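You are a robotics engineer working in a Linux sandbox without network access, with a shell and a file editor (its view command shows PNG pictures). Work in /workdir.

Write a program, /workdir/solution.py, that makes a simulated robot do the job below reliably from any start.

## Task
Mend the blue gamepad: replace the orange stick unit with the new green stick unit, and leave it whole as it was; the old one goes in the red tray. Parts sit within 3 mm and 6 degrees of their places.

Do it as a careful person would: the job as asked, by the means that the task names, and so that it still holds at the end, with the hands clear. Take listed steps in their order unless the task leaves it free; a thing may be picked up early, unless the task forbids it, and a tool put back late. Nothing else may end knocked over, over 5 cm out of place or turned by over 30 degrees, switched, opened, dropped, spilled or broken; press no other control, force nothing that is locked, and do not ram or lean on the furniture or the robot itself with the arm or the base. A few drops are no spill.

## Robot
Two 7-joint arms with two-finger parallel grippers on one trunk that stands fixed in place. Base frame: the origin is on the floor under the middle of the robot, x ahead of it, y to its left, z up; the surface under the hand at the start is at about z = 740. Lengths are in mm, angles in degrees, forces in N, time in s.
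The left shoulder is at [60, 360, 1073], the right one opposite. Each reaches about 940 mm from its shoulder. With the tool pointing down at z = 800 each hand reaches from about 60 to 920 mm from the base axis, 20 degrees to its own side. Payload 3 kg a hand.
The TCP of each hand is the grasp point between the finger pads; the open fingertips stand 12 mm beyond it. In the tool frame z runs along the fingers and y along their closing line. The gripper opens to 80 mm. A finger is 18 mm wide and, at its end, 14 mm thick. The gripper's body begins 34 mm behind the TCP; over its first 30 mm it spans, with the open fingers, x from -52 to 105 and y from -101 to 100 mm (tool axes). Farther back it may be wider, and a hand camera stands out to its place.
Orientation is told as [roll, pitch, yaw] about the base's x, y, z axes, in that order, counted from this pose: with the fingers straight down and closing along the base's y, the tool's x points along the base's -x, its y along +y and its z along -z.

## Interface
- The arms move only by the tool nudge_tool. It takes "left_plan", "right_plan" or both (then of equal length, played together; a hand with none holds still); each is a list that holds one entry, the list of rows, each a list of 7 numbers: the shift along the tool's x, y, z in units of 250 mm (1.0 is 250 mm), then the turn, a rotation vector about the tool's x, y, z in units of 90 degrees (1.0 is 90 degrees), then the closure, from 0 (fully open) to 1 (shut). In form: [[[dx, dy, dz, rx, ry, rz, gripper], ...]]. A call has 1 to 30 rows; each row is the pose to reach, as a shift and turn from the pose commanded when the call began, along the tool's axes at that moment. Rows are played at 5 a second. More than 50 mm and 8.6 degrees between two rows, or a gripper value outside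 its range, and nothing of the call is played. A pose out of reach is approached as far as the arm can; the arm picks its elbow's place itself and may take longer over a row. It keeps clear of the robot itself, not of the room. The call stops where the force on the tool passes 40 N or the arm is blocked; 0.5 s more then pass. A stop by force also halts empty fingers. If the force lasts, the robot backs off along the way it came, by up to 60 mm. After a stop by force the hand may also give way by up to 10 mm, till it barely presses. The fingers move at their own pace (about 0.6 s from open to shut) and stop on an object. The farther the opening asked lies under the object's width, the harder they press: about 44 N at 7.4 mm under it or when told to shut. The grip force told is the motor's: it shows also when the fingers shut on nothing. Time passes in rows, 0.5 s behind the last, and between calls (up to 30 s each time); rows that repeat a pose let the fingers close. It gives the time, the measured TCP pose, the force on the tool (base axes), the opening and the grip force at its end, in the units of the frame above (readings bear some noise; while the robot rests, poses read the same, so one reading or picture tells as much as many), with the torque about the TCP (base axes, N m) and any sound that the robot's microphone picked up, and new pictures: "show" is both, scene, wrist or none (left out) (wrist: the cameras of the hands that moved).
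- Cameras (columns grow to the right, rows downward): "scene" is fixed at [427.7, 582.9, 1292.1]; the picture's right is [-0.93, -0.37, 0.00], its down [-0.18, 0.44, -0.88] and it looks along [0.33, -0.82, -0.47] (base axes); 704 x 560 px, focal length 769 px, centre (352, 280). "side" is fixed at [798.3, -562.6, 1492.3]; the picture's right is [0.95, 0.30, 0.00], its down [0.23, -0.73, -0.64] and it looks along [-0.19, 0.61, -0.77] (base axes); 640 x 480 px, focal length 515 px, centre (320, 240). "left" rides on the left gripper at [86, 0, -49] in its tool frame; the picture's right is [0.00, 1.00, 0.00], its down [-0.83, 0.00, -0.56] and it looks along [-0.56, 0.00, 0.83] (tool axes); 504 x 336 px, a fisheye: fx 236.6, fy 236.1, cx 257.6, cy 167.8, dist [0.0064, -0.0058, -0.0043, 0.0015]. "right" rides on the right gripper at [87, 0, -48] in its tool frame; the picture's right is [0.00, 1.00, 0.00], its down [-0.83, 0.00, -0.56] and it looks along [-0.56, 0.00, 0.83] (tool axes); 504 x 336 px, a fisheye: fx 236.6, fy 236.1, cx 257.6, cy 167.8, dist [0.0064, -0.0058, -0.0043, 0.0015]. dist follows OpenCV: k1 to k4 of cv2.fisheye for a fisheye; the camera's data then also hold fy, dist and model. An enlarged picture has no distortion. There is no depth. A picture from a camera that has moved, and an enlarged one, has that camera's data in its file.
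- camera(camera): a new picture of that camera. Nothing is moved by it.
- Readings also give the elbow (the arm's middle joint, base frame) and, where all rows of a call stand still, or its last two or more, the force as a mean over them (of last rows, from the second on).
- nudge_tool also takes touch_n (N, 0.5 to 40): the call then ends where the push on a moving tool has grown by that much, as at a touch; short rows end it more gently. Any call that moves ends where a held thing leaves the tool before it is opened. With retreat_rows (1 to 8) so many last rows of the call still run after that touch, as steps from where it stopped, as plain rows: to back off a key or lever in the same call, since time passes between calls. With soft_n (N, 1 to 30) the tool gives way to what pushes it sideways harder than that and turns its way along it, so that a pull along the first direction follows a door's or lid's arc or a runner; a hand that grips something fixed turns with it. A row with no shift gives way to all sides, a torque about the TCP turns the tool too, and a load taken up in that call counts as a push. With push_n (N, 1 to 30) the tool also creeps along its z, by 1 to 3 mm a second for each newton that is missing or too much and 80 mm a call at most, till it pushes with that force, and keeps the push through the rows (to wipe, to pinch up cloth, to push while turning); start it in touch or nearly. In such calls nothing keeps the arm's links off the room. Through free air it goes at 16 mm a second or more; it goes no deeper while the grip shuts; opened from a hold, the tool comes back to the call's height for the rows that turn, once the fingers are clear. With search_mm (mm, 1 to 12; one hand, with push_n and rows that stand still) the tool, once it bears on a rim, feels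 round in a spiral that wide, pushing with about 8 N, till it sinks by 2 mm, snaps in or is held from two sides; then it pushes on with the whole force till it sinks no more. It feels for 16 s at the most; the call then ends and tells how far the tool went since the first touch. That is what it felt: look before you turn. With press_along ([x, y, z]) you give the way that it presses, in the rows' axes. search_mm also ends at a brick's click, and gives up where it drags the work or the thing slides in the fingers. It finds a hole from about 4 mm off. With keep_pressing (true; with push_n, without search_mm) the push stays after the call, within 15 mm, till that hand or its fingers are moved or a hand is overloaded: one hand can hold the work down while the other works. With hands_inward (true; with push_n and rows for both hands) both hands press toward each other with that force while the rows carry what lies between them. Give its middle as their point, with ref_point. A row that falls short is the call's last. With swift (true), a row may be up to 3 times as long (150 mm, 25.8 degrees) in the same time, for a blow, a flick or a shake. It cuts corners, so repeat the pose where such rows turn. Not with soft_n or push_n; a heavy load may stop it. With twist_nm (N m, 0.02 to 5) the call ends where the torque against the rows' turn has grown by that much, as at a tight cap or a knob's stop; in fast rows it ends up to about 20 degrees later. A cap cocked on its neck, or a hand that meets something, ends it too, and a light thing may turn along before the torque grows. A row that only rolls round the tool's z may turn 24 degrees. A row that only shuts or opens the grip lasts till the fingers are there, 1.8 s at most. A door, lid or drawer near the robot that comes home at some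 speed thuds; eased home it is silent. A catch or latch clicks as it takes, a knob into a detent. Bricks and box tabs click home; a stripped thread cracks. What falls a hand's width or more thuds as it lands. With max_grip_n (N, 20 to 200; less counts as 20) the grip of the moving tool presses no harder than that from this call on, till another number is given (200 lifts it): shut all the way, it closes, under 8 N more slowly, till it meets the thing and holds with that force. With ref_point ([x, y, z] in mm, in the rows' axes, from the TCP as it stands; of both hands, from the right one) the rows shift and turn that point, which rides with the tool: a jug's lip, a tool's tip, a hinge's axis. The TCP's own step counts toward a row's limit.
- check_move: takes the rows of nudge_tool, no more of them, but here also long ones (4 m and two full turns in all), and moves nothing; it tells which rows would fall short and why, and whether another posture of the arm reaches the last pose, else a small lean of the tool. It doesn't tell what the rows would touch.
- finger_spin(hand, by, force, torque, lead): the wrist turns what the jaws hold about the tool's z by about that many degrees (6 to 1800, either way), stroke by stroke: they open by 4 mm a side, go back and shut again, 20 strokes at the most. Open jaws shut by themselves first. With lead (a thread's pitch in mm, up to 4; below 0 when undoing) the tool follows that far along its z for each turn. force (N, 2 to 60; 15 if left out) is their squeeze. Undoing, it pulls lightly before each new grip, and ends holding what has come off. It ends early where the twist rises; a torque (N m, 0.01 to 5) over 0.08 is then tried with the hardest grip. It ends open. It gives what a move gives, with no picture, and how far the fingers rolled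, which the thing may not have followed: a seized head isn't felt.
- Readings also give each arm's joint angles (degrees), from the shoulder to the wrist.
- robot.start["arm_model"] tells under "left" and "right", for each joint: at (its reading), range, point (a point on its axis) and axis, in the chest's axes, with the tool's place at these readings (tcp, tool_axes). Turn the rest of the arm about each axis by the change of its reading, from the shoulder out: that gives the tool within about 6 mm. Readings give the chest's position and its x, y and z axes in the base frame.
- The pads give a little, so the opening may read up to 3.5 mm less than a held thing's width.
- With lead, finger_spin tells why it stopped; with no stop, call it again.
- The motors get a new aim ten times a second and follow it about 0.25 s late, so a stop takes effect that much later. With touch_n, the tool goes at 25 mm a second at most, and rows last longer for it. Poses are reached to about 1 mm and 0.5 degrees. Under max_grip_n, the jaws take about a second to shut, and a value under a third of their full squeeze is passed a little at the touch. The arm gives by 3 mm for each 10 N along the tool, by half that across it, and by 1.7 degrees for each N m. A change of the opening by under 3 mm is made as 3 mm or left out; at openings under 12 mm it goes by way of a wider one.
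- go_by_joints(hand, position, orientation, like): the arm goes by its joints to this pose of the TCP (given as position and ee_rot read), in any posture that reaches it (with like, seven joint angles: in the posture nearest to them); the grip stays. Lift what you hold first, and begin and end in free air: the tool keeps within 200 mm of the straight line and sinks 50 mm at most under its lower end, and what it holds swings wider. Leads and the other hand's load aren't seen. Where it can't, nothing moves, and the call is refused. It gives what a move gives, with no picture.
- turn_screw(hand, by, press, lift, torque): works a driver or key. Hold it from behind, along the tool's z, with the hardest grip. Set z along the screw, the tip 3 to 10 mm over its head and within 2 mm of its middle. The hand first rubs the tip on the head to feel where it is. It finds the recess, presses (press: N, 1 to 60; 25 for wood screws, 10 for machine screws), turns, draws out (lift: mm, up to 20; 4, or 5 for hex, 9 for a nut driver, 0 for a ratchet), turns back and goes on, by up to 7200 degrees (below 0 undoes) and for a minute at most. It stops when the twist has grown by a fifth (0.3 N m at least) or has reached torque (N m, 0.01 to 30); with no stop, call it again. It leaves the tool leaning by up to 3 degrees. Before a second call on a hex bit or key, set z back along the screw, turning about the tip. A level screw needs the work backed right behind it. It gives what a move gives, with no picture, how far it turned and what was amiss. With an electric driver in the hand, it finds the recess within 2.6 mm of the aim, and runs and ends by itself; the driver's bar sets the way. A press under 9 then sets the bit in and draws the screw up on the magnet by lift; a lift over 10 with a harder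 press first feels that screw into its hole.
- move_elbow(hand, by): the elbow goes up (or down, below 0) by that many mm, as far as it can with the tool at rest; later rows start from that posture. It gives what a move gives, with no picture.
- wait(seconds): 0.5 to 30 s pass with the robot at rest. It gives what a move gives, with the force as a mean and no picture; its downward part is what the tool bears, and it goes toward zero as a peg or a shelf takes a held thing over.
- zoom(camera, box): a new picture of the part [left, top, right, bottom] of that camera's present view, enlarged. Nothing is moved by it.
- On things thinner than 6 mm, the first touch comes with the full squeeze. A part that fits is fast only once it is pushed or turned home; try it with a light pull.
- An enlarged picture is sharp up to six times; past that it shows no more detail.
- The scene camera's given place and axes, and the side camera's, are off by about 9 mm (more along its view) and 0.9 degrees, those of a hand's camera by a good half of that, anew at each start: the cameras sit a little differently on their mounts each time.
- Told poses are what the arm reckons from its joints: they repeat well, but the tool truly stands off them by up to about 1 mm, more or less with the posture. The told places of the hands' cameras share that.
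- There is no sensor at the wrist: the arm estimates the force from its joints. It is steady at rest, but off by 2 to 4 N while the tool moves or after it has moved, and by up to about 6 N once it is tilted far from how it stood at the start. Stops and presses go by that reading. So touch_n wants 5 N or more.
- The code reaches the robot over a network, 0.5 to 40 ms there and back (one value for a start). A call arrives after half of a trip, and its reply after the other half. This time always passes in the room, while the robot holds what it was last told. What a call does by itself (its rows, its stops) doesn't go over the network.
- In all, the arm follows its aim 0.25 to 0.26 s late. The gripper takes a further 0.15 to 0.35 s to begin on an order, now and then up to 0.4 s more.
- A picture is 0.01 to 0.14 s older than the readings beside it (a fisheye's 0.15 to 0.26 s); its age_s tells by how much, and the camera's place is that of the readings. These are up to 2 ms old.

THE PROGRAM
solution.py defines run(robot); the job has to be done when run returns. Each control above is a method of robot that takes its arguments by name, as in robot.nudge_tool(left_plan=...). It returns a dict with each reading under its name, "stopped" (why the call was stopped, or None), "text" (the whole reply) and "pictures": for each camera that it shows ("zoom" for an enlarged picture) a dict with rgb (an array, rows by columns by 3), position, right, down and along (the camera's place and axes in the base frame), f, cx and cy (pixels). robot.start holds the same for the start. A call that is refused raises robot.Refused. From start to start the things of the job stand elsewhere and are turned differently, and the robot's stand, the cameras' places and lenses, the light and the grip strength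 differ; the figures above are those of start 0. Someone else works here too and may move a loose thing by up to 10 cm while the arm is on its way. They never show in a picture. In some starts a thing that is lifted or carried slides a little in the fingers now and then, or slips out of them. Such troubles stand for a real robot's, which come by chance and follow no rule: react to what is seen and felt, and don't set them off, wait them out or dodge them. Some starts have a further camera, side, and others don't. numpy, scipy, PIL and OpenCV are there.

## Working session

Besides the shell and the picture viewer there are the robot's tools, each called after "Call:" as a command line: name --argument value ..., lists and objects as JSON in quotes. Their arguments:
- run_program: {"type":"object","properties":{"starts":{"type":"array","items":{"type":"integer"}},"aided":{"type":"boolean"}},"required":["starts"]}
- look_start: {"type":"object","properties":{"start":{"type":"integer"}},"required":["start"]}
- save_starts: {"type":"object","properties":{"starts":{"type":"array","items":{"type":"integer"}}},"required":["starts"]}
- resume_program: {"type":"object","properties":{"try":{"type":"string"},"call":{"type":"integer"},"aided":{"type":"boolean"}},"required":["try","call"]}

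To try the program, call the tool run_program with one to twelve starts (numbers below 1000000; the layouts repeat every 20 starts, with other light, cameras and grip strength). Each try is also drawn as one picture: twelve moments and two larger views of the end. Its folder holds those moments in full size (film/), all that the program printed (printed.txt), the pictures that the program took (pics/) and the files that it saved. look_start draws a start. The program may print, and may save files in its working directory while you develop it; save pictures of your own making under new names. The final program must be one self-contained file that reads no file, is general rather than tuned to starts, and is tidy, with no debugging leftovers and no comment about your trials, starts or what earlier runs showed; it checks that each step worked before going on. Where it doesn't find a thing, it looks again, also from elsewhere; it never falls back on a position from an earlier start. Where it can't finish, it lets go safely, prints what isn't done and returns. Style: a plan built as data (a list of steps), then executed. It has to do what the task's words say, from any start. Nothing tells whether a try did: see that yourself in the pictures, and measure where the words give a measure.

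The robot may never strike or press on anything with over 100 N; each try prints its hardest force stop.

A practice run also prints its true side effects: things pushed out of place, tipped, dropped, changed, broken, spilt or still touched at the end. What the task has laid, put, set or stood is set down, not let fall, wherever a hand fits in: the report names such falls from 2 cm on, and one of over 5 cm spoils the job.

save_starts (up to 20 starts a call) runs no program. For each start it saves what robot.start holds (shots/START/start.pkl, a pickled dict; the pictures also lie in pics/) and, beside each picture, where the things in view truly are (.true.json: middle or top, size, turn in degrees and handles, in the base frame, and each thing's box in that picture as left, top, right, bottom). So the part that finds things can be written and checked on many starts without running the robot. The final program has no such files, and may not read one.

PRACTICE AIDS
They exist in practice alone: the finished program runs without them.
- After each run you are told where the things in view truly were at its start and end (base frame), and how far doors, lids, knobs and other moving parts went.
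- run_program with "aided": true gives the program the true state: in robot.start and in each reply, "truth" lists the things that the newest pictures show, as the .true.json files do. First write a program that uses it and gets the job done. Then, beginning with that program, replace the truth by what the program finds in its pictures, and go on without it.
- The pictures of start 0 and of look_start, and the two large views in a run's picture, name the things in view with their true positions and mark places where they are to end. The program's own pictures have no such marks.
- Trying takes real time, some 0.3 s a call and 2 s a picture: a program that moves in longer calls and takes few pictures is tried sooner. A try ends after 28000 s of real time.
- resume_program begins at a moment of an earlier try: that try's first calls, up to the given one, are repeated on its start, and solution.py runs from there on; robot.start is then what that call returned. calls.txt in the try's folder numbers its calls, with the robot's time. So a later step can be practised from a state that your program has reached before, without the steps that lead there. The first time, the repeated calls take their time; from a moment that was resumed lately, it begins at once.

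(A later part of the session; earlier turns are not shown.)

```bash
cd /workdir; ls; ls dev runs; cat dev/lib0.py; cat dev/vis.py
```

```text
dev
pics
runs
shots
solution.py
start0
summ.py
dev:
ba0.py
lib0.py
mont.py
ortho.py
pm.py
vis.py

runs:
002_start0
003_start0
004_start0
005_start0
006_start0
007_start0
008_start0
009_start0
010_start0
010_start1
010_start10
010_start12
010_start15
010_start18
010_start2
010_start3
010_start7
010_start9
import numpy as np, cv2, pickle
from scipy.spatial.transform import Rotation as Rot
from PIL import Image
DOWN = np.diag([-1.0, 1.0, -1.0])
def rot_of(rpy): return Rot.from_euler('xyz', rpy, degrees=True).as_matrix() @ DOWN
def yawed(yaw, pitch=0, roll=0):
    return Rot.from_euler('z', yaw, degrees=True).as_matrix() @ rot_of([roll,pitch,0])
class Arm:
    def __init__(s, robot, side):
        s.robot=robot; s.side=side; s.last=robot.start
        s.p=np.array(robot.start[side+'_position'],float); s.R=rot_of(robot.start[side+'_ee_rot'])
        s.g=1-robot.start[side+'_opening']/80
        s.g=min(1,max(0,s.g))
    def meas(s): return np.array(s.last[s.side+'_position'],float), rot_of(s.last[s.side+'_ee_rot'])
    def go(s,p=None,R=None,g=None,step=40,hold=0,**kw):
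        p=s.p if p is None else np.array(p,float); R=s.R if R is None else R; g=s.g if g is None else g
        d=s.R.T@(p-s.p); rv=Rot.from_matrix(s.R.T@R).as_rotvec(degrees=True)
        n=int(max(1,np.ceil(np.linalg.norm(d)/step),np.ceil(np.linalg.norm(rv)/8)))
        rows=[[*(d*k/n/250),*(rv*k/n/90),g] for k in range(1,n+1)]
        rows+= [rows[-1]]*hold
        rows=[[float(v) for v in r] for r in rows]
        r=s.robot.nudge_tool(**{s.side+'_plan':[rows]},**kw)
        s.last=r; s.g=g
        if r['stopped']: s.p,s.R=s.meas()
        else: s.p,s.R=p,R
        m=s.meas()
        print(s.side,'->',np.round(p,1),'at',m[0],r[s.side+'_ee_rot'],'F',r[s.side+'_ft_force'],'open',r[s.side+'_opening'],r[s.side+'_finger_force'],'stopped',r['stopped'], 't',r['time_s'])
        extra=[l for l in r['text'].split('\n') if not l.startswith(('left_','right_','time_s','chest'))]
        if extra: print('     ',extra)
        return r
def save(name,pic):
    Image.fromarray(np.asarray(pic['rgb'])).save(name+'.png')
    pickle.dump(pic,open(name+'.pkl','wb'))
def project(pic,P):
    d=np.asarray(P,float)-pic['position']
    x,y,z=d@pic['right'],d@pic['down'],d@pic['along']
    if pic.get('model')=='fisheye':
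        r=np.hypot(x,y); th=np.arctan2(r,z); k=pic['dist']
        td=th*(1+k[0]*th**2+k[1]*th**4+k[2]*th**6+k[3]*th**8); s=td/np.maximum(r,1e-9)
        return np.stack([pic['cx']+pic['f']*x*s,pic['cy']+pic['fy']*y*s],-1)
    return np.stack([pic['cx']+pic['f']*x/z,pic['cy']+pic['f']*y/z],-1)
def zoom_at(robot,cam,pic,P,half,name):
    u,v=project(pic,P); H,W=pic['rgb'].shape[:2]
    u=min(max(u,half),W-half); v=min(max(v,half),H-half)
    r=robot.zoom(camera=cam,box=[int(u-half),int(v-half),int(u+half),int(v+half)])
    save(name,r['pictures']['zoom']); return r
def truth(r,keys=('stick','thumb','blue gamepad')):
    for t in r.get('truth',[]) if isinstance(r.get('truth'),list) else r.get('truth',{}).get('things',[]):
        if any(k in t['name'] for k in keys) and 'leaflet' not in t['name']: print('   T',t['name'],t.get('centre'),t.get('yaw'),t.get('tilt'),t.get('foot_top_z'))
def G(mm): return 1-mm/80
def cam(robot,c): return robot.camera(camera=c)['pictures'][c]
def views(robot,P,name,half=60,cams=('scene','side')):
    for c in cams:
        pic=robot.start['pictures'].get(c) if c in robot.start['pictures'] and c in ('scene','side') else cam(robot,c)
        r=zoom_at(robot,c,pic,P,half,name+'_'+c)
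    return r
def lean(az,tilt,spin):
    """tool leaning toward azimuth az by tilt; spin 0: camera on the outer (low) side, 180: camera up"""
    return Rot.from_euler('z',az,degrees=True).as_matrix()@Rot.from_euler('y',tilt,degrees=True).as_matrix()@yawed(180+spin)
def check(arm,poses):
    rows=[]
    for p,R in poses:
        d=arm.R.T@(np.array(p,float)-arm.p); rv=Rot.from_matrix(arm.R.T@R).as_rotvec(degrees=True)
        rows.append([float(v) for v in [*(d/250),*(rv/90),arm.g]])
    return arm.robot.check_move(**{arm.side+'_plan':[rows]})
def thing(r,name):
    return [t for t in r['truth'] if t['name']==name]
def shot(robot,arm,name,P=None,half=70,raw=True,box=None):
    r=robot.camera(camera=arm.side); pic=r['pictures'][arm.side]
    keep={k:v for k,v in r.items() if k not in('pictures','text')}
    if raw: pic['reading']=keep; pickle.dump(pic,open(name+'_raw.pkl','wb'))
    if P is not None or box is not None:
        if box is None:
            u,v=project(pic,P); H,W=pic['rgb'].shape[:2]
            u=min(max(u,half),W-half); v=min(max(v,half),H-half); box=[int(u-half),int(v-half),int(u+half),int(v+half)]
        z=robot.zoom(camera=arm.side,box=box)['pictures']['zoom']; z['reading']=keep; z['box']=box
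        pickle.dump(z,open(name+'.pkl','wb'))
    return r
def aim(P,R,dist):
    c=np.array([86,0,-49.])+dist*np.array([-.56,0,.83])
    return np.array(P,float)-R@c
import numpy as np, cv2
from scipy.spatial import ConvexHull
from scipy.spatial.transform import Rotation
from scipy.optimize import least_squares
from scipy.ndimage import map_coordinates

def turn(vec): return Rotation.from_rotvec(vec, degrees=True).as_matrix()

class Pose:
    def __init__(self, p=(0,0,0), R=None):
        self.p=np.array(p,float); self.R=np.eye(3) if R is None else np.array(R,float)
    def __matmul__(self, o):
        if isinstance(o,Pose): return Pose(self.p+self.R@o.p, self.R@o.R)
        return self.p+np.asarray(o,float)@self.R.T
    def inv(self): return Pose(-self.R.T@self.p, self.R.T)
    @property
    def yaw(self): return np.degrees(np.arctan2(self.R[1,0],self.R[0,0]))
    @property
    def tilt(self): return np.degrees(np.arccos(np.clip(self.R[2,2],-1,1)))

MAPS={
 'not blue': lambda r,g,b: np.maximum(r,g)-b,
 'dark': lambda r,g,b: -(r+g+b)/3,
 'light': lambda r,g,b: (r+g+b)/3,
 'white': lambda r,g,b: np.minimum(np.minimum(r,g),b),
 'green': lambda r,g,b: g-np.maximum(r,b),
 'orange': lambda r,g,b: r-(g+b)/2,
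}
class View:
    def __init__(self, pic, mount=None):
        self.pic=pic; self.rgb=np.asarray(pic['rgb'],np.float32)
        self.told=Pose(pic['position'],Rotation.from_matrix(np.array([pic['right'],pic['down'],pic['along']]).T).as_matrix())
        self.cam=self.told@(mount or Pose())
        self.focal=np.array([pic['f'],pic.get('fy',pic['f'])]); self.centre=np.array([pic['cx'],pic['cy']])-.5
        self.dist=pic['dist'] if pic.get('model')=='fisheye' else None
        self.maps={}
    def project(self,P):
        q=(np.asarray(P,float)-self.cam.p)@self.cam.R
        if self.dist is None: return self.centre+self.focal*q[...,:2]/np.maximum(q[...,2:],1e-3)
        r=np.maximum(np.hypot(q[...,0],q[...,1]),1e-9); t=np.arctan2(r,q[...,2])
        bent=t*np.polyval([*self.dist[::-1],1],t*t)
        return self.centre+self.focal*q[...,:2]*(bent/r)[...,None]
    def ray(self,uv):
        q=(np.asarray(uv,float)-self.centre)/self.focal
        if self.dist is not None:
            r=np.maximum(np.linalg.norm(q,axis=-1),1e-9); t=r
            for _ in range(5): t=r/np.polyval([*self.dist[::-1],1],t*t)
            d=np.concatenate([q*(np.sin(t)/r)[...,None],np.cos(t)[...,None]],-1)
        else: d=np.concatenate([q,np.ones_like(q[...,:1])],-1)
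        return (d/np.linalg.norm(d,axis=-1,keepdims=True))@self.cam.R.T
    def on_level(self,uv,z):
        d=self.ray(uv); return self.cam.p+d*((z-self.cam.p[2])/d[...,2:])
    def map(self,name,blur=1.0):
        if (name,blur) not in self.maps:
            self.maps[name,blur]=cv2.GaussianBlur(MAPS[name](*np.moveaxis(self.rgb,-1,0)),(0,0),blur)
        return self.maps[name,blur]
    def sample(self,name,uv,blur=1.0):
        return map_coordinates(self.map(name,blur),[uv[...,1],uv[...,0]],order=1,mode='nearest')
    def inside(self,uv,margin=0):
        return ((uv>=margin)&(uv<=np.array(self.rgb.shape[1::-1])-1-margin)).all(-1)
```

```bash
cd /workdir; cat solution.py | head -150; cat dev/pm.py; cat dev/ortho.py; cat summ.py
```

```text
import numpy as np, cv2, pickle
from scipy.spatial.transform import Rotation as Rot
from PIL import Image
DOWN = np.diag([-1.0, 1.0, -1.0])
def rot_of(rpy): return Rot.from_euler('xyz', rpy, degrees=True).as_matrix() @ DOWN
def yawed(yaw, pitch=0, roll=0):
    return Rot.from_euler('z', yaw, degrees=True).as_matrix() @ rot_of([roll,pitch,0])
class Arm:
    def __init__(s, robot, side):
        s.robot=robot; s.side=side; s.last=robot.start
        s.p=np.array(robot.start[side+'_position'],float); s.R=rot_of(robot.start[side+'_ee_rot'])
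        s.g=1-robot.start[side+'_opening']/80
        s.g=min(1,max(0,s.g))
    def meas(s): return np.array(s.last[s.side+'_position'],float), rot_of(s.last[s.side+'_ee_rot'])
    def go(s,p=None,R=None,g=None,step=40,hold=0,**kw):
        p=s.p if p is None else np.array(p,float); R=s.R if R is None else R; g=s.g if g is None else g
        d=s.R.T@(p-s.p); rv=Rot.from_matrix(s.R.T@R).as_rotvec(degrees=True)
        n=int(max(1,np.ceil(np.linalg.norm(d)/step),np.ceil(np.linalg.norm(rv)/8)))
        rows=[[*(d*k/n/250),*(rv*k/n/90),g] for k in range(1,n+1)]
        rows+= [rows[-1]]*hold
        rows=[[float(v) for v in r] for r in rows]
        r=s.robot.nudge_tool(**{s.side+'_plan':[rows]},**kw)
        s.last=r; s.g=g
        if r['stopped']: s.p,s.R=s.meas()
        else: s.p,s.R=p,R
        m=s.meas()
        print(s.side,'->',np.round(p,1),'at',m[0],r[s.side+'_ee_rot'],'F',r[s.side+'_ft_force'],'open',r[s.side+'_opening'],r[s.side+'_finger_force'],'stopped',r['stopped'], 't',r['time_s'])
        extra=[l for l in r['text'].split('\n') if not l.startswith(('left_','right_','time_s','chest'))]
        if extra: print('     ',extra)
        return r
def save(name,pic):
    Image.fromarray(np.asarray(pic['rgb'])).save(name+'.png')
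    pickle.dump(pic,open(name+'.pkl','wb'))
def project(pic,P):
    d=np.asarray(P,float)-pic['position']
    x,y,z=d@pic['right'],d@pic['down'],d@pic['along']
    if pic.get('model')=='fisheye':
        r=np.hypot(x,y); th=np.arctan2(r,z); k=pic['dist']
        td=th*(1+k[0]*th**2+k[1]*th**4+k[2]*th**6+k[3]*th**8); s=td/np.maximum(r,1e-9)
        return np.stack([pic['cx']+pic['f']*x*s,pic['cy']+pic['fy']*y*s],-1)
    return np.stack([pic['cx']+pic['f']*x/z,pic['cy']+pic['f']*y/z],-1)
def zoom_at(robot,cam,pic,P,half,name):
    u,v=project(pic,P); H,W=pic['rgb'].shape[:2]
    u=min(max(u,half),W-half); v=min(max(v,half),H-half)
    r=robot.zoom(camera=cam,box=[int(u-half),int(v-half),int(u+half),int(v+half)])
    save(name,r['pictures']['zoom']); return r
def truth(r,keys=('stick','thumb','blue gamepad')):
    for t in r.get('truth',[]) if isinstance(r.get('truth'),list) else r.get('truth',{}).get('things',[]):
        if any(k in t['name'] for k in keys) and 'leaflet' not in t['name']: print('   T',t['name'],t.get('centre'),t.get('yaw'),t.get('tilt'),t.get('foot_top_z'))
def G(mm): return 1-mm/80
def cam(robot,c): return robot.camera(camera=c)['pictures'][c]
def views(robot,P,name,half=60,cams=('scene','side')):
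    for c in cams:
        pic=robot.start['pictures'].get(c) if c in robot.start['pictures'] and c in ('scene','side') else cam(robot,c)
        r=zoom_at(robot,c,pic,P,half,name+'_'+c)
    return r
def lean(az,tilt,spin):
    """tool leaning toward azimuth az by tilt; spin 0: camera on the outer (low) side, 180: camera up"""
    return Rot.from_euler('z',az,degrees=True).as_matrix()@Rot.from_euler('y',tilt,degrees=True).as_matrix()@yawed(180+spin)
def check(arm,poses):
    rows=[]
    for p,R in poses:
        d=arm.R.T@(np.array(p,float)-arm.p); rv=Rot.from_matrix(arm.R.T@R).as_rotvec(degrees=True)
        rows.append([float(v) for v in [*(d/250),*(rv/90),arm.g]])
    return arm.robot.check_move(**{arm.side+'_plan':[rows]})
def thing(r,name):
    return [t for t in r['truth'] if t['name']==name]
def shot(robot,arm,name,P=None,half=70,raw=True,box=None):
    r=robot.camera(camera=arm.side); pic=r['pictures'][arm.side]
    keep={k:v for k,v in r.items() if k not in('pictures','text')}
    if raw: pic['reading']=keep; pickle.dump(pic,open(name+'_raw.pkl','wb'))
    if P is not None or box is not None:
        if box is None:
            u,v=project(pic,P); H,W=pic['rgb'].shape[:2]
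            u=min(max(u,half),W-half); v=min(max(v,half),H-half); box=[int(u-half),int(v-half),int(u+half),int(v+half)]
        z=robot.zoom(camera=arm.side,box=box)['pictures']['zoom']; z['reading']=keep; z['box']=box
        pickle.dump(z,open(name+'.pkl','wb'))
    return r
def aim(P,R,dist):
    c=np.array([86,0,-49.])+dist*np.array([-.56,0,.83])
    return np.array(P,float)-R@c
def run(robot):
    L=Arm(robot,'left'); Rr=Arm(robot,'right')
    b=np.array(thing(robot.start,'brown work board')[0]['centre']); C=np.array([b[0]-21,b[1],778])
    L.go([480,b[1]+380,1000])
    Rr.go([C[0]-40,C[1]-120,980])
    shot(robot,Rr,'f80',box=[60,180,450,330])
    Rr.go(g=G(40),hold=3); shot(robot,Rr,'f40',box=[150,190,370,310])
    Rr.go(g=1,hold=3); shot(robot,Rr,'f0',box=[200,200,320,300])
    Rr.go(g=0,hold=3)
    for i,(R,d) in enumerate([(yawed(0),170),(lean(180,25,0),170),(yawed(45),170),(yawed(135),170),(yawed(180),170),(lean(-90,20,0),170),(lean(180,25,-90),170),(yawed(90),220),(yawed(90),170)]):
        Rr.go(aim(C,R,d),R=R,hold=1)
        shot(robot,Rr,f'c{i}',C,half=105 if d<200 else 85)
    Rr.go(aim([b[0]-40,b[1]-195,750],yawed(90),170),hold=1); shot(robot,Rr,'peg0',[b[0]-40,b[1]-195,750],half=80)
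    Rr.go(aim([b[0]-40,b[1]-195,750],yawed(0),170),R=yawed(0),hold=1); shot(robot,Rr,'peg1',[b[0]-40,b[1]-195,750],half=80)
    Rr.go([C[0]-100,C[1]-330,980])
    L.go([C[0]-40,C[1]+150,980])
    r=shot(robot,L,'lf80',box=[60,180,450,330])
    L.go(g=1,hold=3); shot(robot,L,'lf0',box=[200,200,320,300]); L.go(g=0,hold=3)
    for i,(R,d) in enumerate([(yawed(0),170),(yawed(-90),170),(lean(180,25,0),170)]):
        L.go(aim(C,R,d),R=R,hold=1)
        shot(robot,L,f'l{i}',C,half=105)
    U=[t for t in thing(r,'green stick unit') if t['centre'][2]<768]
    if U:
        U=np.array(U[0]['centre']); R=lean(180,10,0)
        L.go(aim(U,R,190),R=R,hold=1); shot(robot,L,'u0',U,half=42)
        R=yawed(0); L.go(aim(U,R,140)-[20,0,0],R=R,hold=1); shot(robot,L,'u1',U,half=42)
import sys,pickle,numpy as np
from PIL import Image, ImageDraw
def mont(items,cols=4,cell=(504,504),out='/workdir/pics/t.png'):
    rows=(len(items)+cols-1)//cols
    im=Image.new('RGB',(cell[0]*cols,cell[1]*rows))
    for i,it in enumerate(items):
        name=''
        if isinstance(it,tuple): name,it=it
        if isinstance(it,str):
            name=name or it.replace('runs/','').replace('pics/','')
            try: it=pickle.load(open(it,'rb'))['rgb'] if it.endswith('.pkl') else np.array(Image.open(it).convert('RGB'))
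            except Exception: continue
        a=Image.fromarray(np.asarray(it)); s=min(cell[0]/a.width,cell[1]/a.height); a=a.resize((int(a.width*s),int(a.height*s)),Image.LANCZOS)
        ImageDraw.Draw(a).text((3,3),name,fill=(255,255,0))
        im.paste(a,((i%cols)*cell[0],(i//cols)*cell[1]))
    im.save(out)
if __name__=='__main__':
    c=sys.argv[2].split('x'); mont(sys.argv[3:],int(sys.argv[1]),(int(c[0]),int(c[-1])))
import sys, pickle, numpy as np, cv2
sys.path.insert(0,'/workdir/dev')
from lib0 import project
def ortho(pic,cx,cy,z,hx,hy,res=8,grid=10):
    xs=cx+hx-np.arange(int(2*hx*res))/res; ys=cy+hy-np.arange(int(2*hy*res))/res
    X,Y=np.meshgrid(xs,ys,indexing='ij')
    uv=project(pic,np.stack([X,Y,np.full_like(X,z)],-1)).astype(np.float32)
    im=cv2.remap(np.asarray(pic['rgb']),uv[...,0]-.5,uv[...,1]-.5,cv2.INTER_CUBIC)
    if grid:
        for k in range(-int(hx//grid),int(hx//grid)+1):
            r=int((hx-k*grid)*res); cv2.line(im,(0,r),(im.shape[1],r),(255,255,0) if k==0 else (0,160,160),1); cv2.putText(im,str(k*grid),(0,r-2),0,.4,(255,255,255))
        for k in range(-int(hy//grid),int(hy//grid)+1):
            r=int((hy-k*grid)*res); cv2.line(im,(r,0),(r,im.shape[0]),(255,255,0) if k==0 else (0,160,160),1); cv2.putText(im,str(k*grid),(r+2,10),0,.4,(255,255,255))
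    return im
import pickle, json, glob, numpy as np
for s in range(20):
    d=pickle.load(open(f'shots/{s}/start.pkl','rb'))
    th={}
    for f in sorted(glob.glob(f'shots/{s}/pics/*.true.json')):
        for t in json.load(open(f))['things']:
            th[(t['name'],tuple(t.get('centre',t.get('top',[]))))]=t
    print('==',s,list(d['pictures']),d['left_position'],d['left_ee_rot'],d['right_position'],d['right_ee_rot'],d['chest position'])
    for (n,c),t in sorted(th.items()):
        print('   ',n,c,t.get('size'),t.get('yaw'),t.get('tilt'),t.get('foot_top_z'))
```

```bash
cd /workdir; python3 dev/pm.py 4 504 runs/010_start0/c{0,1,2,3}.pkl runs/010_start3/c{0,1,4,5}.pkl; ls runs/009_start0 runs/009_start0/pics runs/003_start0
```

```text
runs/003_start0:
a0.pkl
a0.png
a1.pkl
a1.png
a2.pkl
a2.png
a3.pkl
a3.png
a4.pkl
a4.png
a5.pkl
a5.png
a6.pkl
a6.png
a7.pkl
a7.png
calls.txt
film
film.png
pics
printed.txt
solution.py

runs/009_start0:
a_right.pkl
a_right.png
b_right.pkl
b_right.png
c10_side.pkl
c10_side.png
c14_side.pkl
c14_side.png
c1_side.pkl
c1_side.png
c2_side.pkl
c2_side.png
c30_side.pkl
c30_side.png
c3_side.pkl
c3_side.png
c4_side.pkl
c4_side.png
c5_side.pkl
c5_side.png
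c6_side.pkl
c6_side.png
c8_side.pkl
c8_side.png
c_left.pkl
c_left.png
calls.txt
d_right.pkl
d_right.png
d_side.pkl
d_side.png
e_left.pkl
e_left.png
e_right.pkl
e_right.png
film
film.png
pics
printed.txt
solution.py

runs/009_start0/pics:
088_zoom.json
088_zoom.png
091_right.json
091_right.png
092_zoom.json
092_zoom.png
099_right.json
099_right.png
100_zoom.json
100_zoom.png
101_left.json
101_left.png
102_zoom.json
102_zoom.png
104_right.json
104_right.png
105_zoom.json
105_zoom.png
106_side.json
106_side.png
107_zoom.json
107_zoom.png
110_right.json
110_right.png
111_zoom.json
111_zoom.png
112_left.json
112_left.png
113_zoom.json
113_zoom.png
116_side.json
116_side.png
117_zoom.json
117_zoom.png
120_side.json
120_side.png
121_zoom.json
121_zoom.png
123_side.json
123_side.png
124_zoom.json
124_zoom.png
126_side.json
126_side.png
127_zoom.json
127_zoom.png
129_side.json
129_side.png
130_zoom.json
130_zoom.png
133_side.json
133_side.png
134_zoom.json
134_zoom.png
136_side.json
136_side.png
137_zoom.json
137_zoom.png
139_side.json
139_side.png
140_zoom.json
140_zoom.png
142_side.json
142_side.png
143_zoom.json
143_zoom.png
146_side.json
146_side.png
147_zoom.json
147_zoom.png
```

View /workdir/pics/t.png

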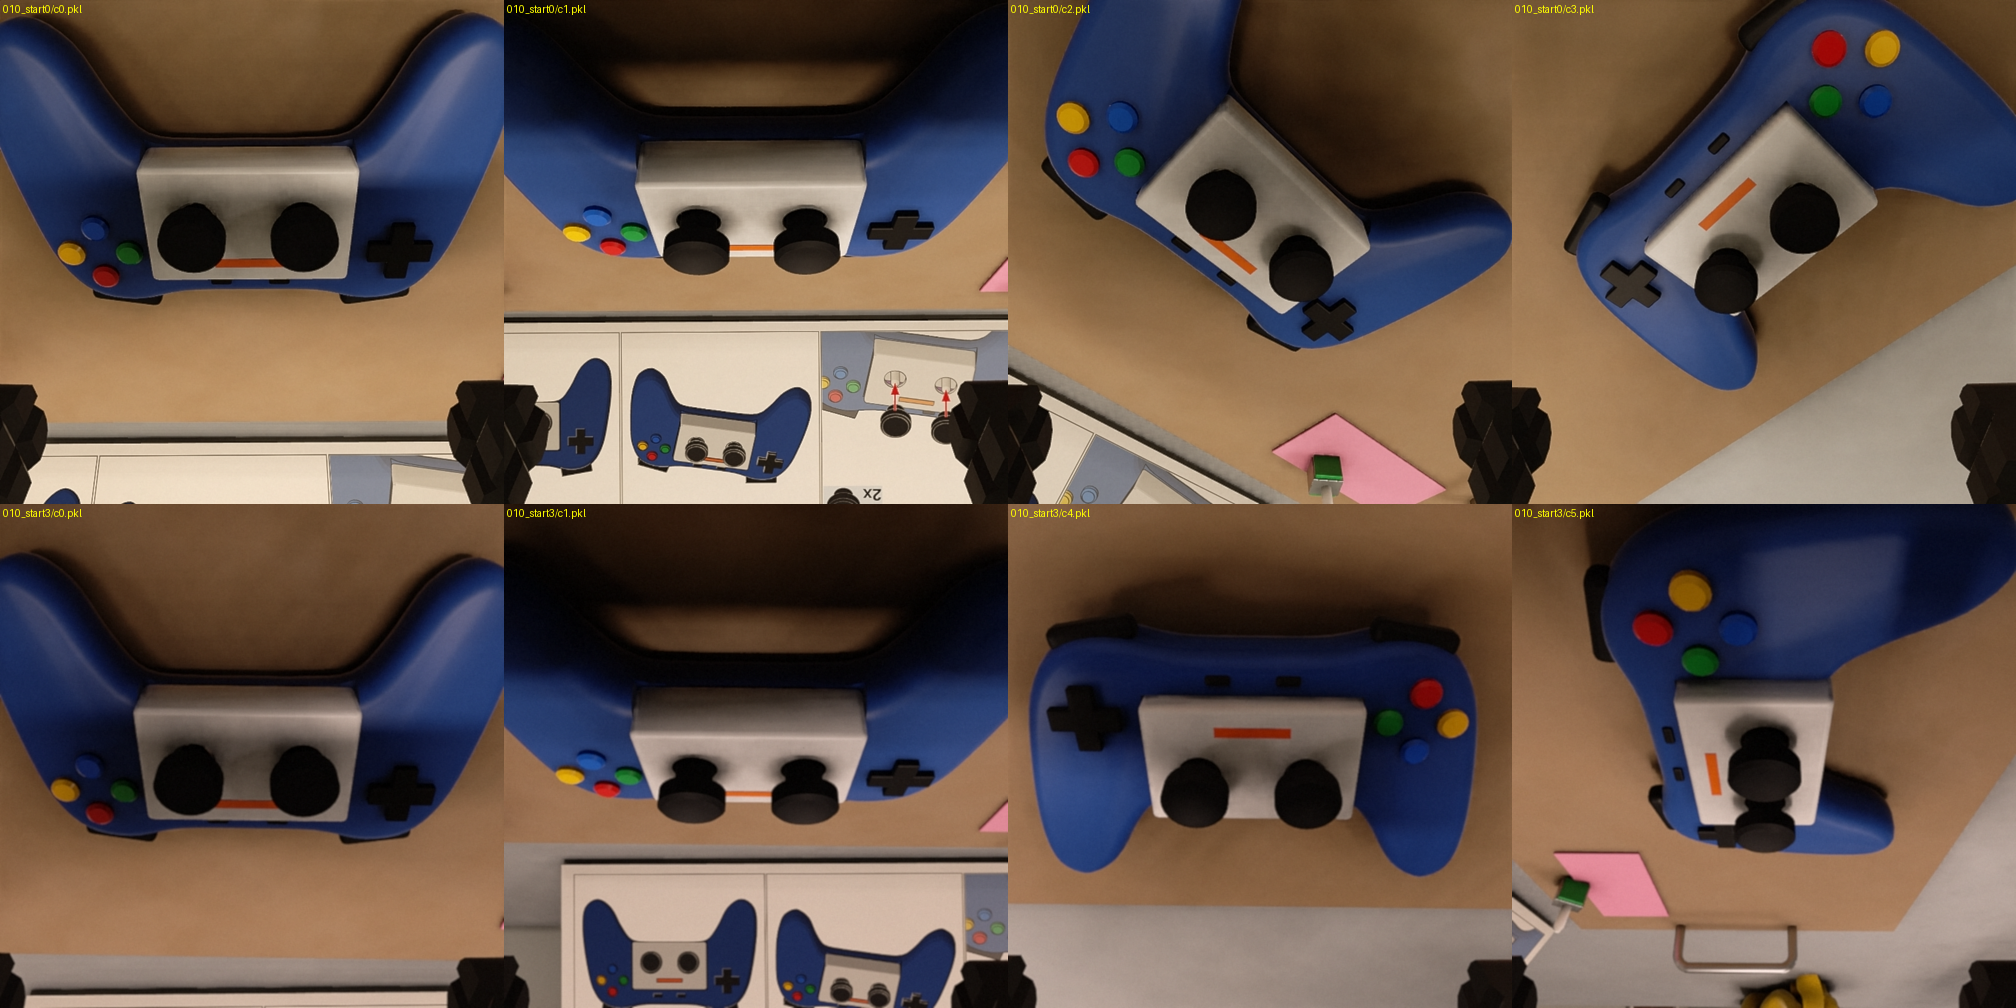

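View /workdir/start0/pics/000_side.png

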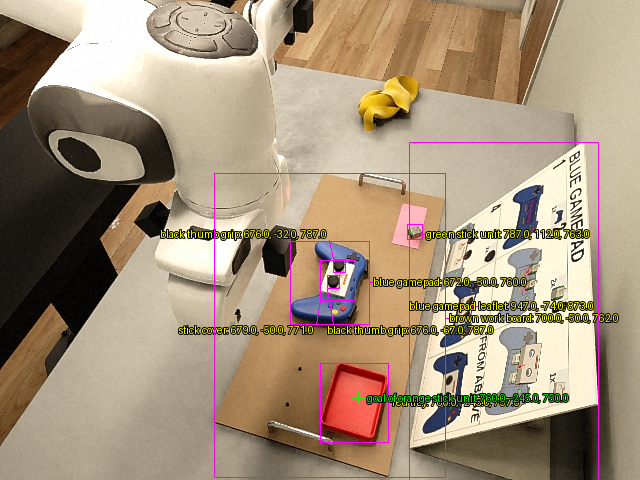

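```bash
cd /workdir; python3 dev/pm.py 4 504 runs/009_start0/{a_right,b_right,c_left,d_right,e_left,e_right}.pkl runs/003_start0/a{0,4}.pkl; cat runs/009_start0/solution.py | sed -n '/^def run/,$p'; cat runs/009_start0/calls.txt | tail -70 | cut -c1-120
```

```text
def run(robot):
    L=Arm(robot,'left'); Rr=Arm(robot,'right')
    Rr.g=1; L.g=1
    RR=lean(-90,15,0)
    Rr.go([679,-53,830],R=RR)
    views(robot,[679,-50,800],'a',cams=('right',),half=90)
    Rr.go([765,-100,830],step=20)
    Rr.go([765,-100,778],step=20)
    Rr.go([765,-100,768],step=2,touch_n=5)
    Rr.go(g=G(56),hold=3)
    Rr.go([765,-100,830])
    views(robot,[765,-100,760],'b',cams=('right',),half=70)
    truth(views(robot,[676,-50,770],'c',cams=('left',),half=90))
    Rr.go([676,-40,830],g=G(28))
    views(robot,[676,-50,770],'d',cams=('right','side'),half=60)
    Rr.go([675.5,-35,779],step=10,touch_n=6)
    views(robot,[676,-50,770],'e',cams=('right','left'),half=80)
    Rr.go(g=1,hold=4,max_grip_n=45)
    for dz in (1,2,3,4,5,6,8,10,14,30):
        r=Rr.go([675.5,-35,779+dz],step=2,hold=2)
        print('    left',r['left_position'],r['left_ft_force'])
        truth(views(robot,[676,-50,790],f'c{dz}',cams=('side',)),keys=('orange','gamepad'))
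        if r['stopped']: break
59 55.5 s camera
60 55.5 s zoom
61 56.8 s nudge_tool
62 56.8 s camera
63 56.9 s zoom
64 58.2 s nudge_tool
65 58.2 s camera
66 58.3 s zoom
67 59.6 s nudge_tool
68 59.6 s camera
69 59.7 s zoom
70 61.2 s nudge_tool
71 61.2 s camera
72 61.3 s zoom
73 64.1 s nudge_tool
74 64.1 s camera
75 64.1 s zoom
76 64.9 s nudge_tool
77 64.9 s camera
78 64.9 s zoom
79 66.8 s nudge_tool
80 68.0 s nudge_tool
81 69.3 s nudge_tool
82 70.8 s nudge_tool
83 71.7 s nudge_tool
84 71.7 s camera
85 71.7 s zoom
86 72.0 s camera
87 72.0 s zoom
88 73.8 s nudge_tool
89 73.8 s camera
90 73.8 s zoom
91 74.1 s camera
92 74.1 s zoom
93 77.0 s nudge_tool
94 77.0 s camera
95 77.0 s zoom
96 77.2 s camera
97 77.2 s zoom
98 79.3 s nudge_tool
99 81.1 s nudge_tool
100 81.1 s camera
101 81.1 s zoom
102 82.5 s nudge_tool
103 82.5 s camera
104 82.5 s zoom
105 83.9 s nudge_tool
106 83.9 s camera
107 83.9 s zoom
108 85.3 s nudge_tool
109 85.3 s camera
110 85.3 s zoom
111 86.7 s nudge_tool
112 86.7 s camera
113 86.7 s zoom
114 88.0 s nudge_tool
115 88.0 s camera
116 88.0 s zoom
117 89.4 s nudge_tool
118 89.4 s camera
119 89.5 s zoom
120 90.8 s nudge_tool
121 90.8 s camera
122 90.8 s zoom
123 92.3 s nudge_tool
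124 92.3 s camera
125 92.3 s zoom
126 95.1 s nudge_tool
127 95.1 s camera
128 95.2 s zoom
```

View /workdir/pics/t.png

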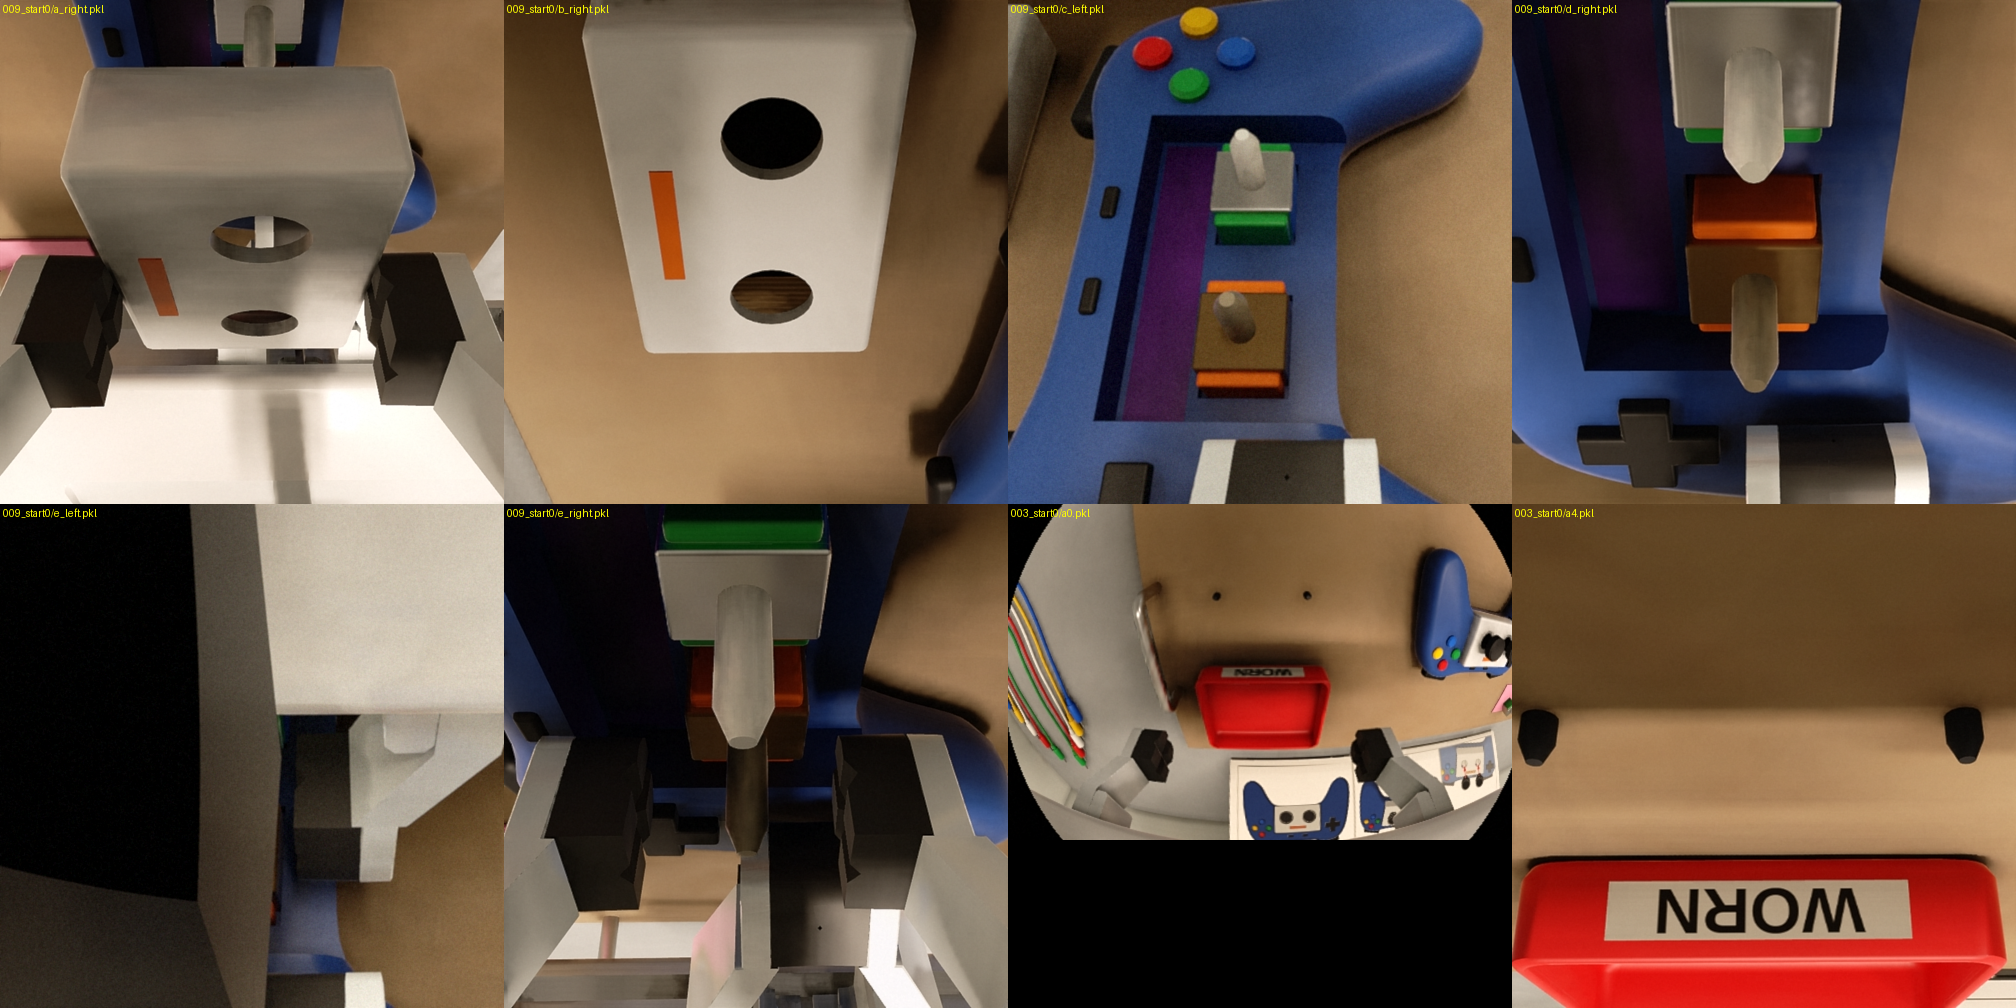

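```bash
cd /workdir; python3 dev/pm.py 3 660x500 runs/010_start0/f{80,40,0}.pkl runs/010_start9/f{80,40,0}.pkl; python3 -c "
import pickle
p=pickle.load(open('runs/010_start0/f0.pkl','rb'))
print({k:v for k,v in p.items() if k not in('rgb','reading')}, p['rgb'].shape)
r=p['reading']; print({k:v for k,v in r.items() if k!='truth'}); print(r['truth'][:4])
p=pickle.load(open('runs/010_start0/f0_raw.pkl','rb'))
print({k:v for k,v in p.items() if k not in('rgb','reading')}, p['rgb'].shape)
"
```

```text
{'position': array([ 552.4, -169.2, 1028.6]), 'right': array([6.e-04, 1.e+00, 0.e+00]), 'down': array([ 8.277e-01, -4.000e-04,  5.613e-01]), 'along': array([ 5.613e-01, -3.000e-04, -8.277e-01]), 'f': 866.8, 'cx': 241.3, 'cy': -86.4, 'age_s': 0.207, 'box': [200, 200, 320, 300]} (504, 504, 3)
{'stopped': None, 'taken': ''}
[{'name': 'green stick unit', 'centre': [787.0, 112.0, 763.0], 'size': [22.0, 18.0, 31.0], 'yaw': 38.0, 'tilt': 0, 'foot_top_z': [748.0, 779.0]}, {'name': 'black thumb grip', 'centre': [676.0, -32.0, 787.0], 'size': [21.0, 21.0, 16.0], 'yaw': -90.0, 'tilt': 0, 'foot_top_z': [778.0, 795.0]}, {'name': 'black thumb grip', 'centre': [676.0, -67.0, 787.0], 'size': [21.0, 21.0, 16.0], 'yaw': -90.0, 'tilt': 0, 'foot_top_z': [778.0, 795.0]}, {'name': 'stick cover', 'centre': [679.0, -50.0, 771.0], 'size': [70.0, 44.0, 19.0], 'yaw': -90.0, 'tilt': 0, 'foot_top_z': [761.0, 780.0]}]
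{'position': array([ 552.4, -169.2, 1028.6]), 'right': array([6.e-04, 1.e+00, 0.e+00]), 'down': array([ 8.277e-01, -4.000e-04,  5.613e-01]), 'along': array([ 5.613e-01, -3.000e-04, -8.277e-01]), 'f': 236.6, 'cx': 257.6, 'cy': 167.8, 'fy': 236.1, 'dist': array([ 0.0064, -0.0058, -0.0043,  0.0015]), 'model': 'fisheye', 'age_s': 0.21} (336, 504, 3)
```

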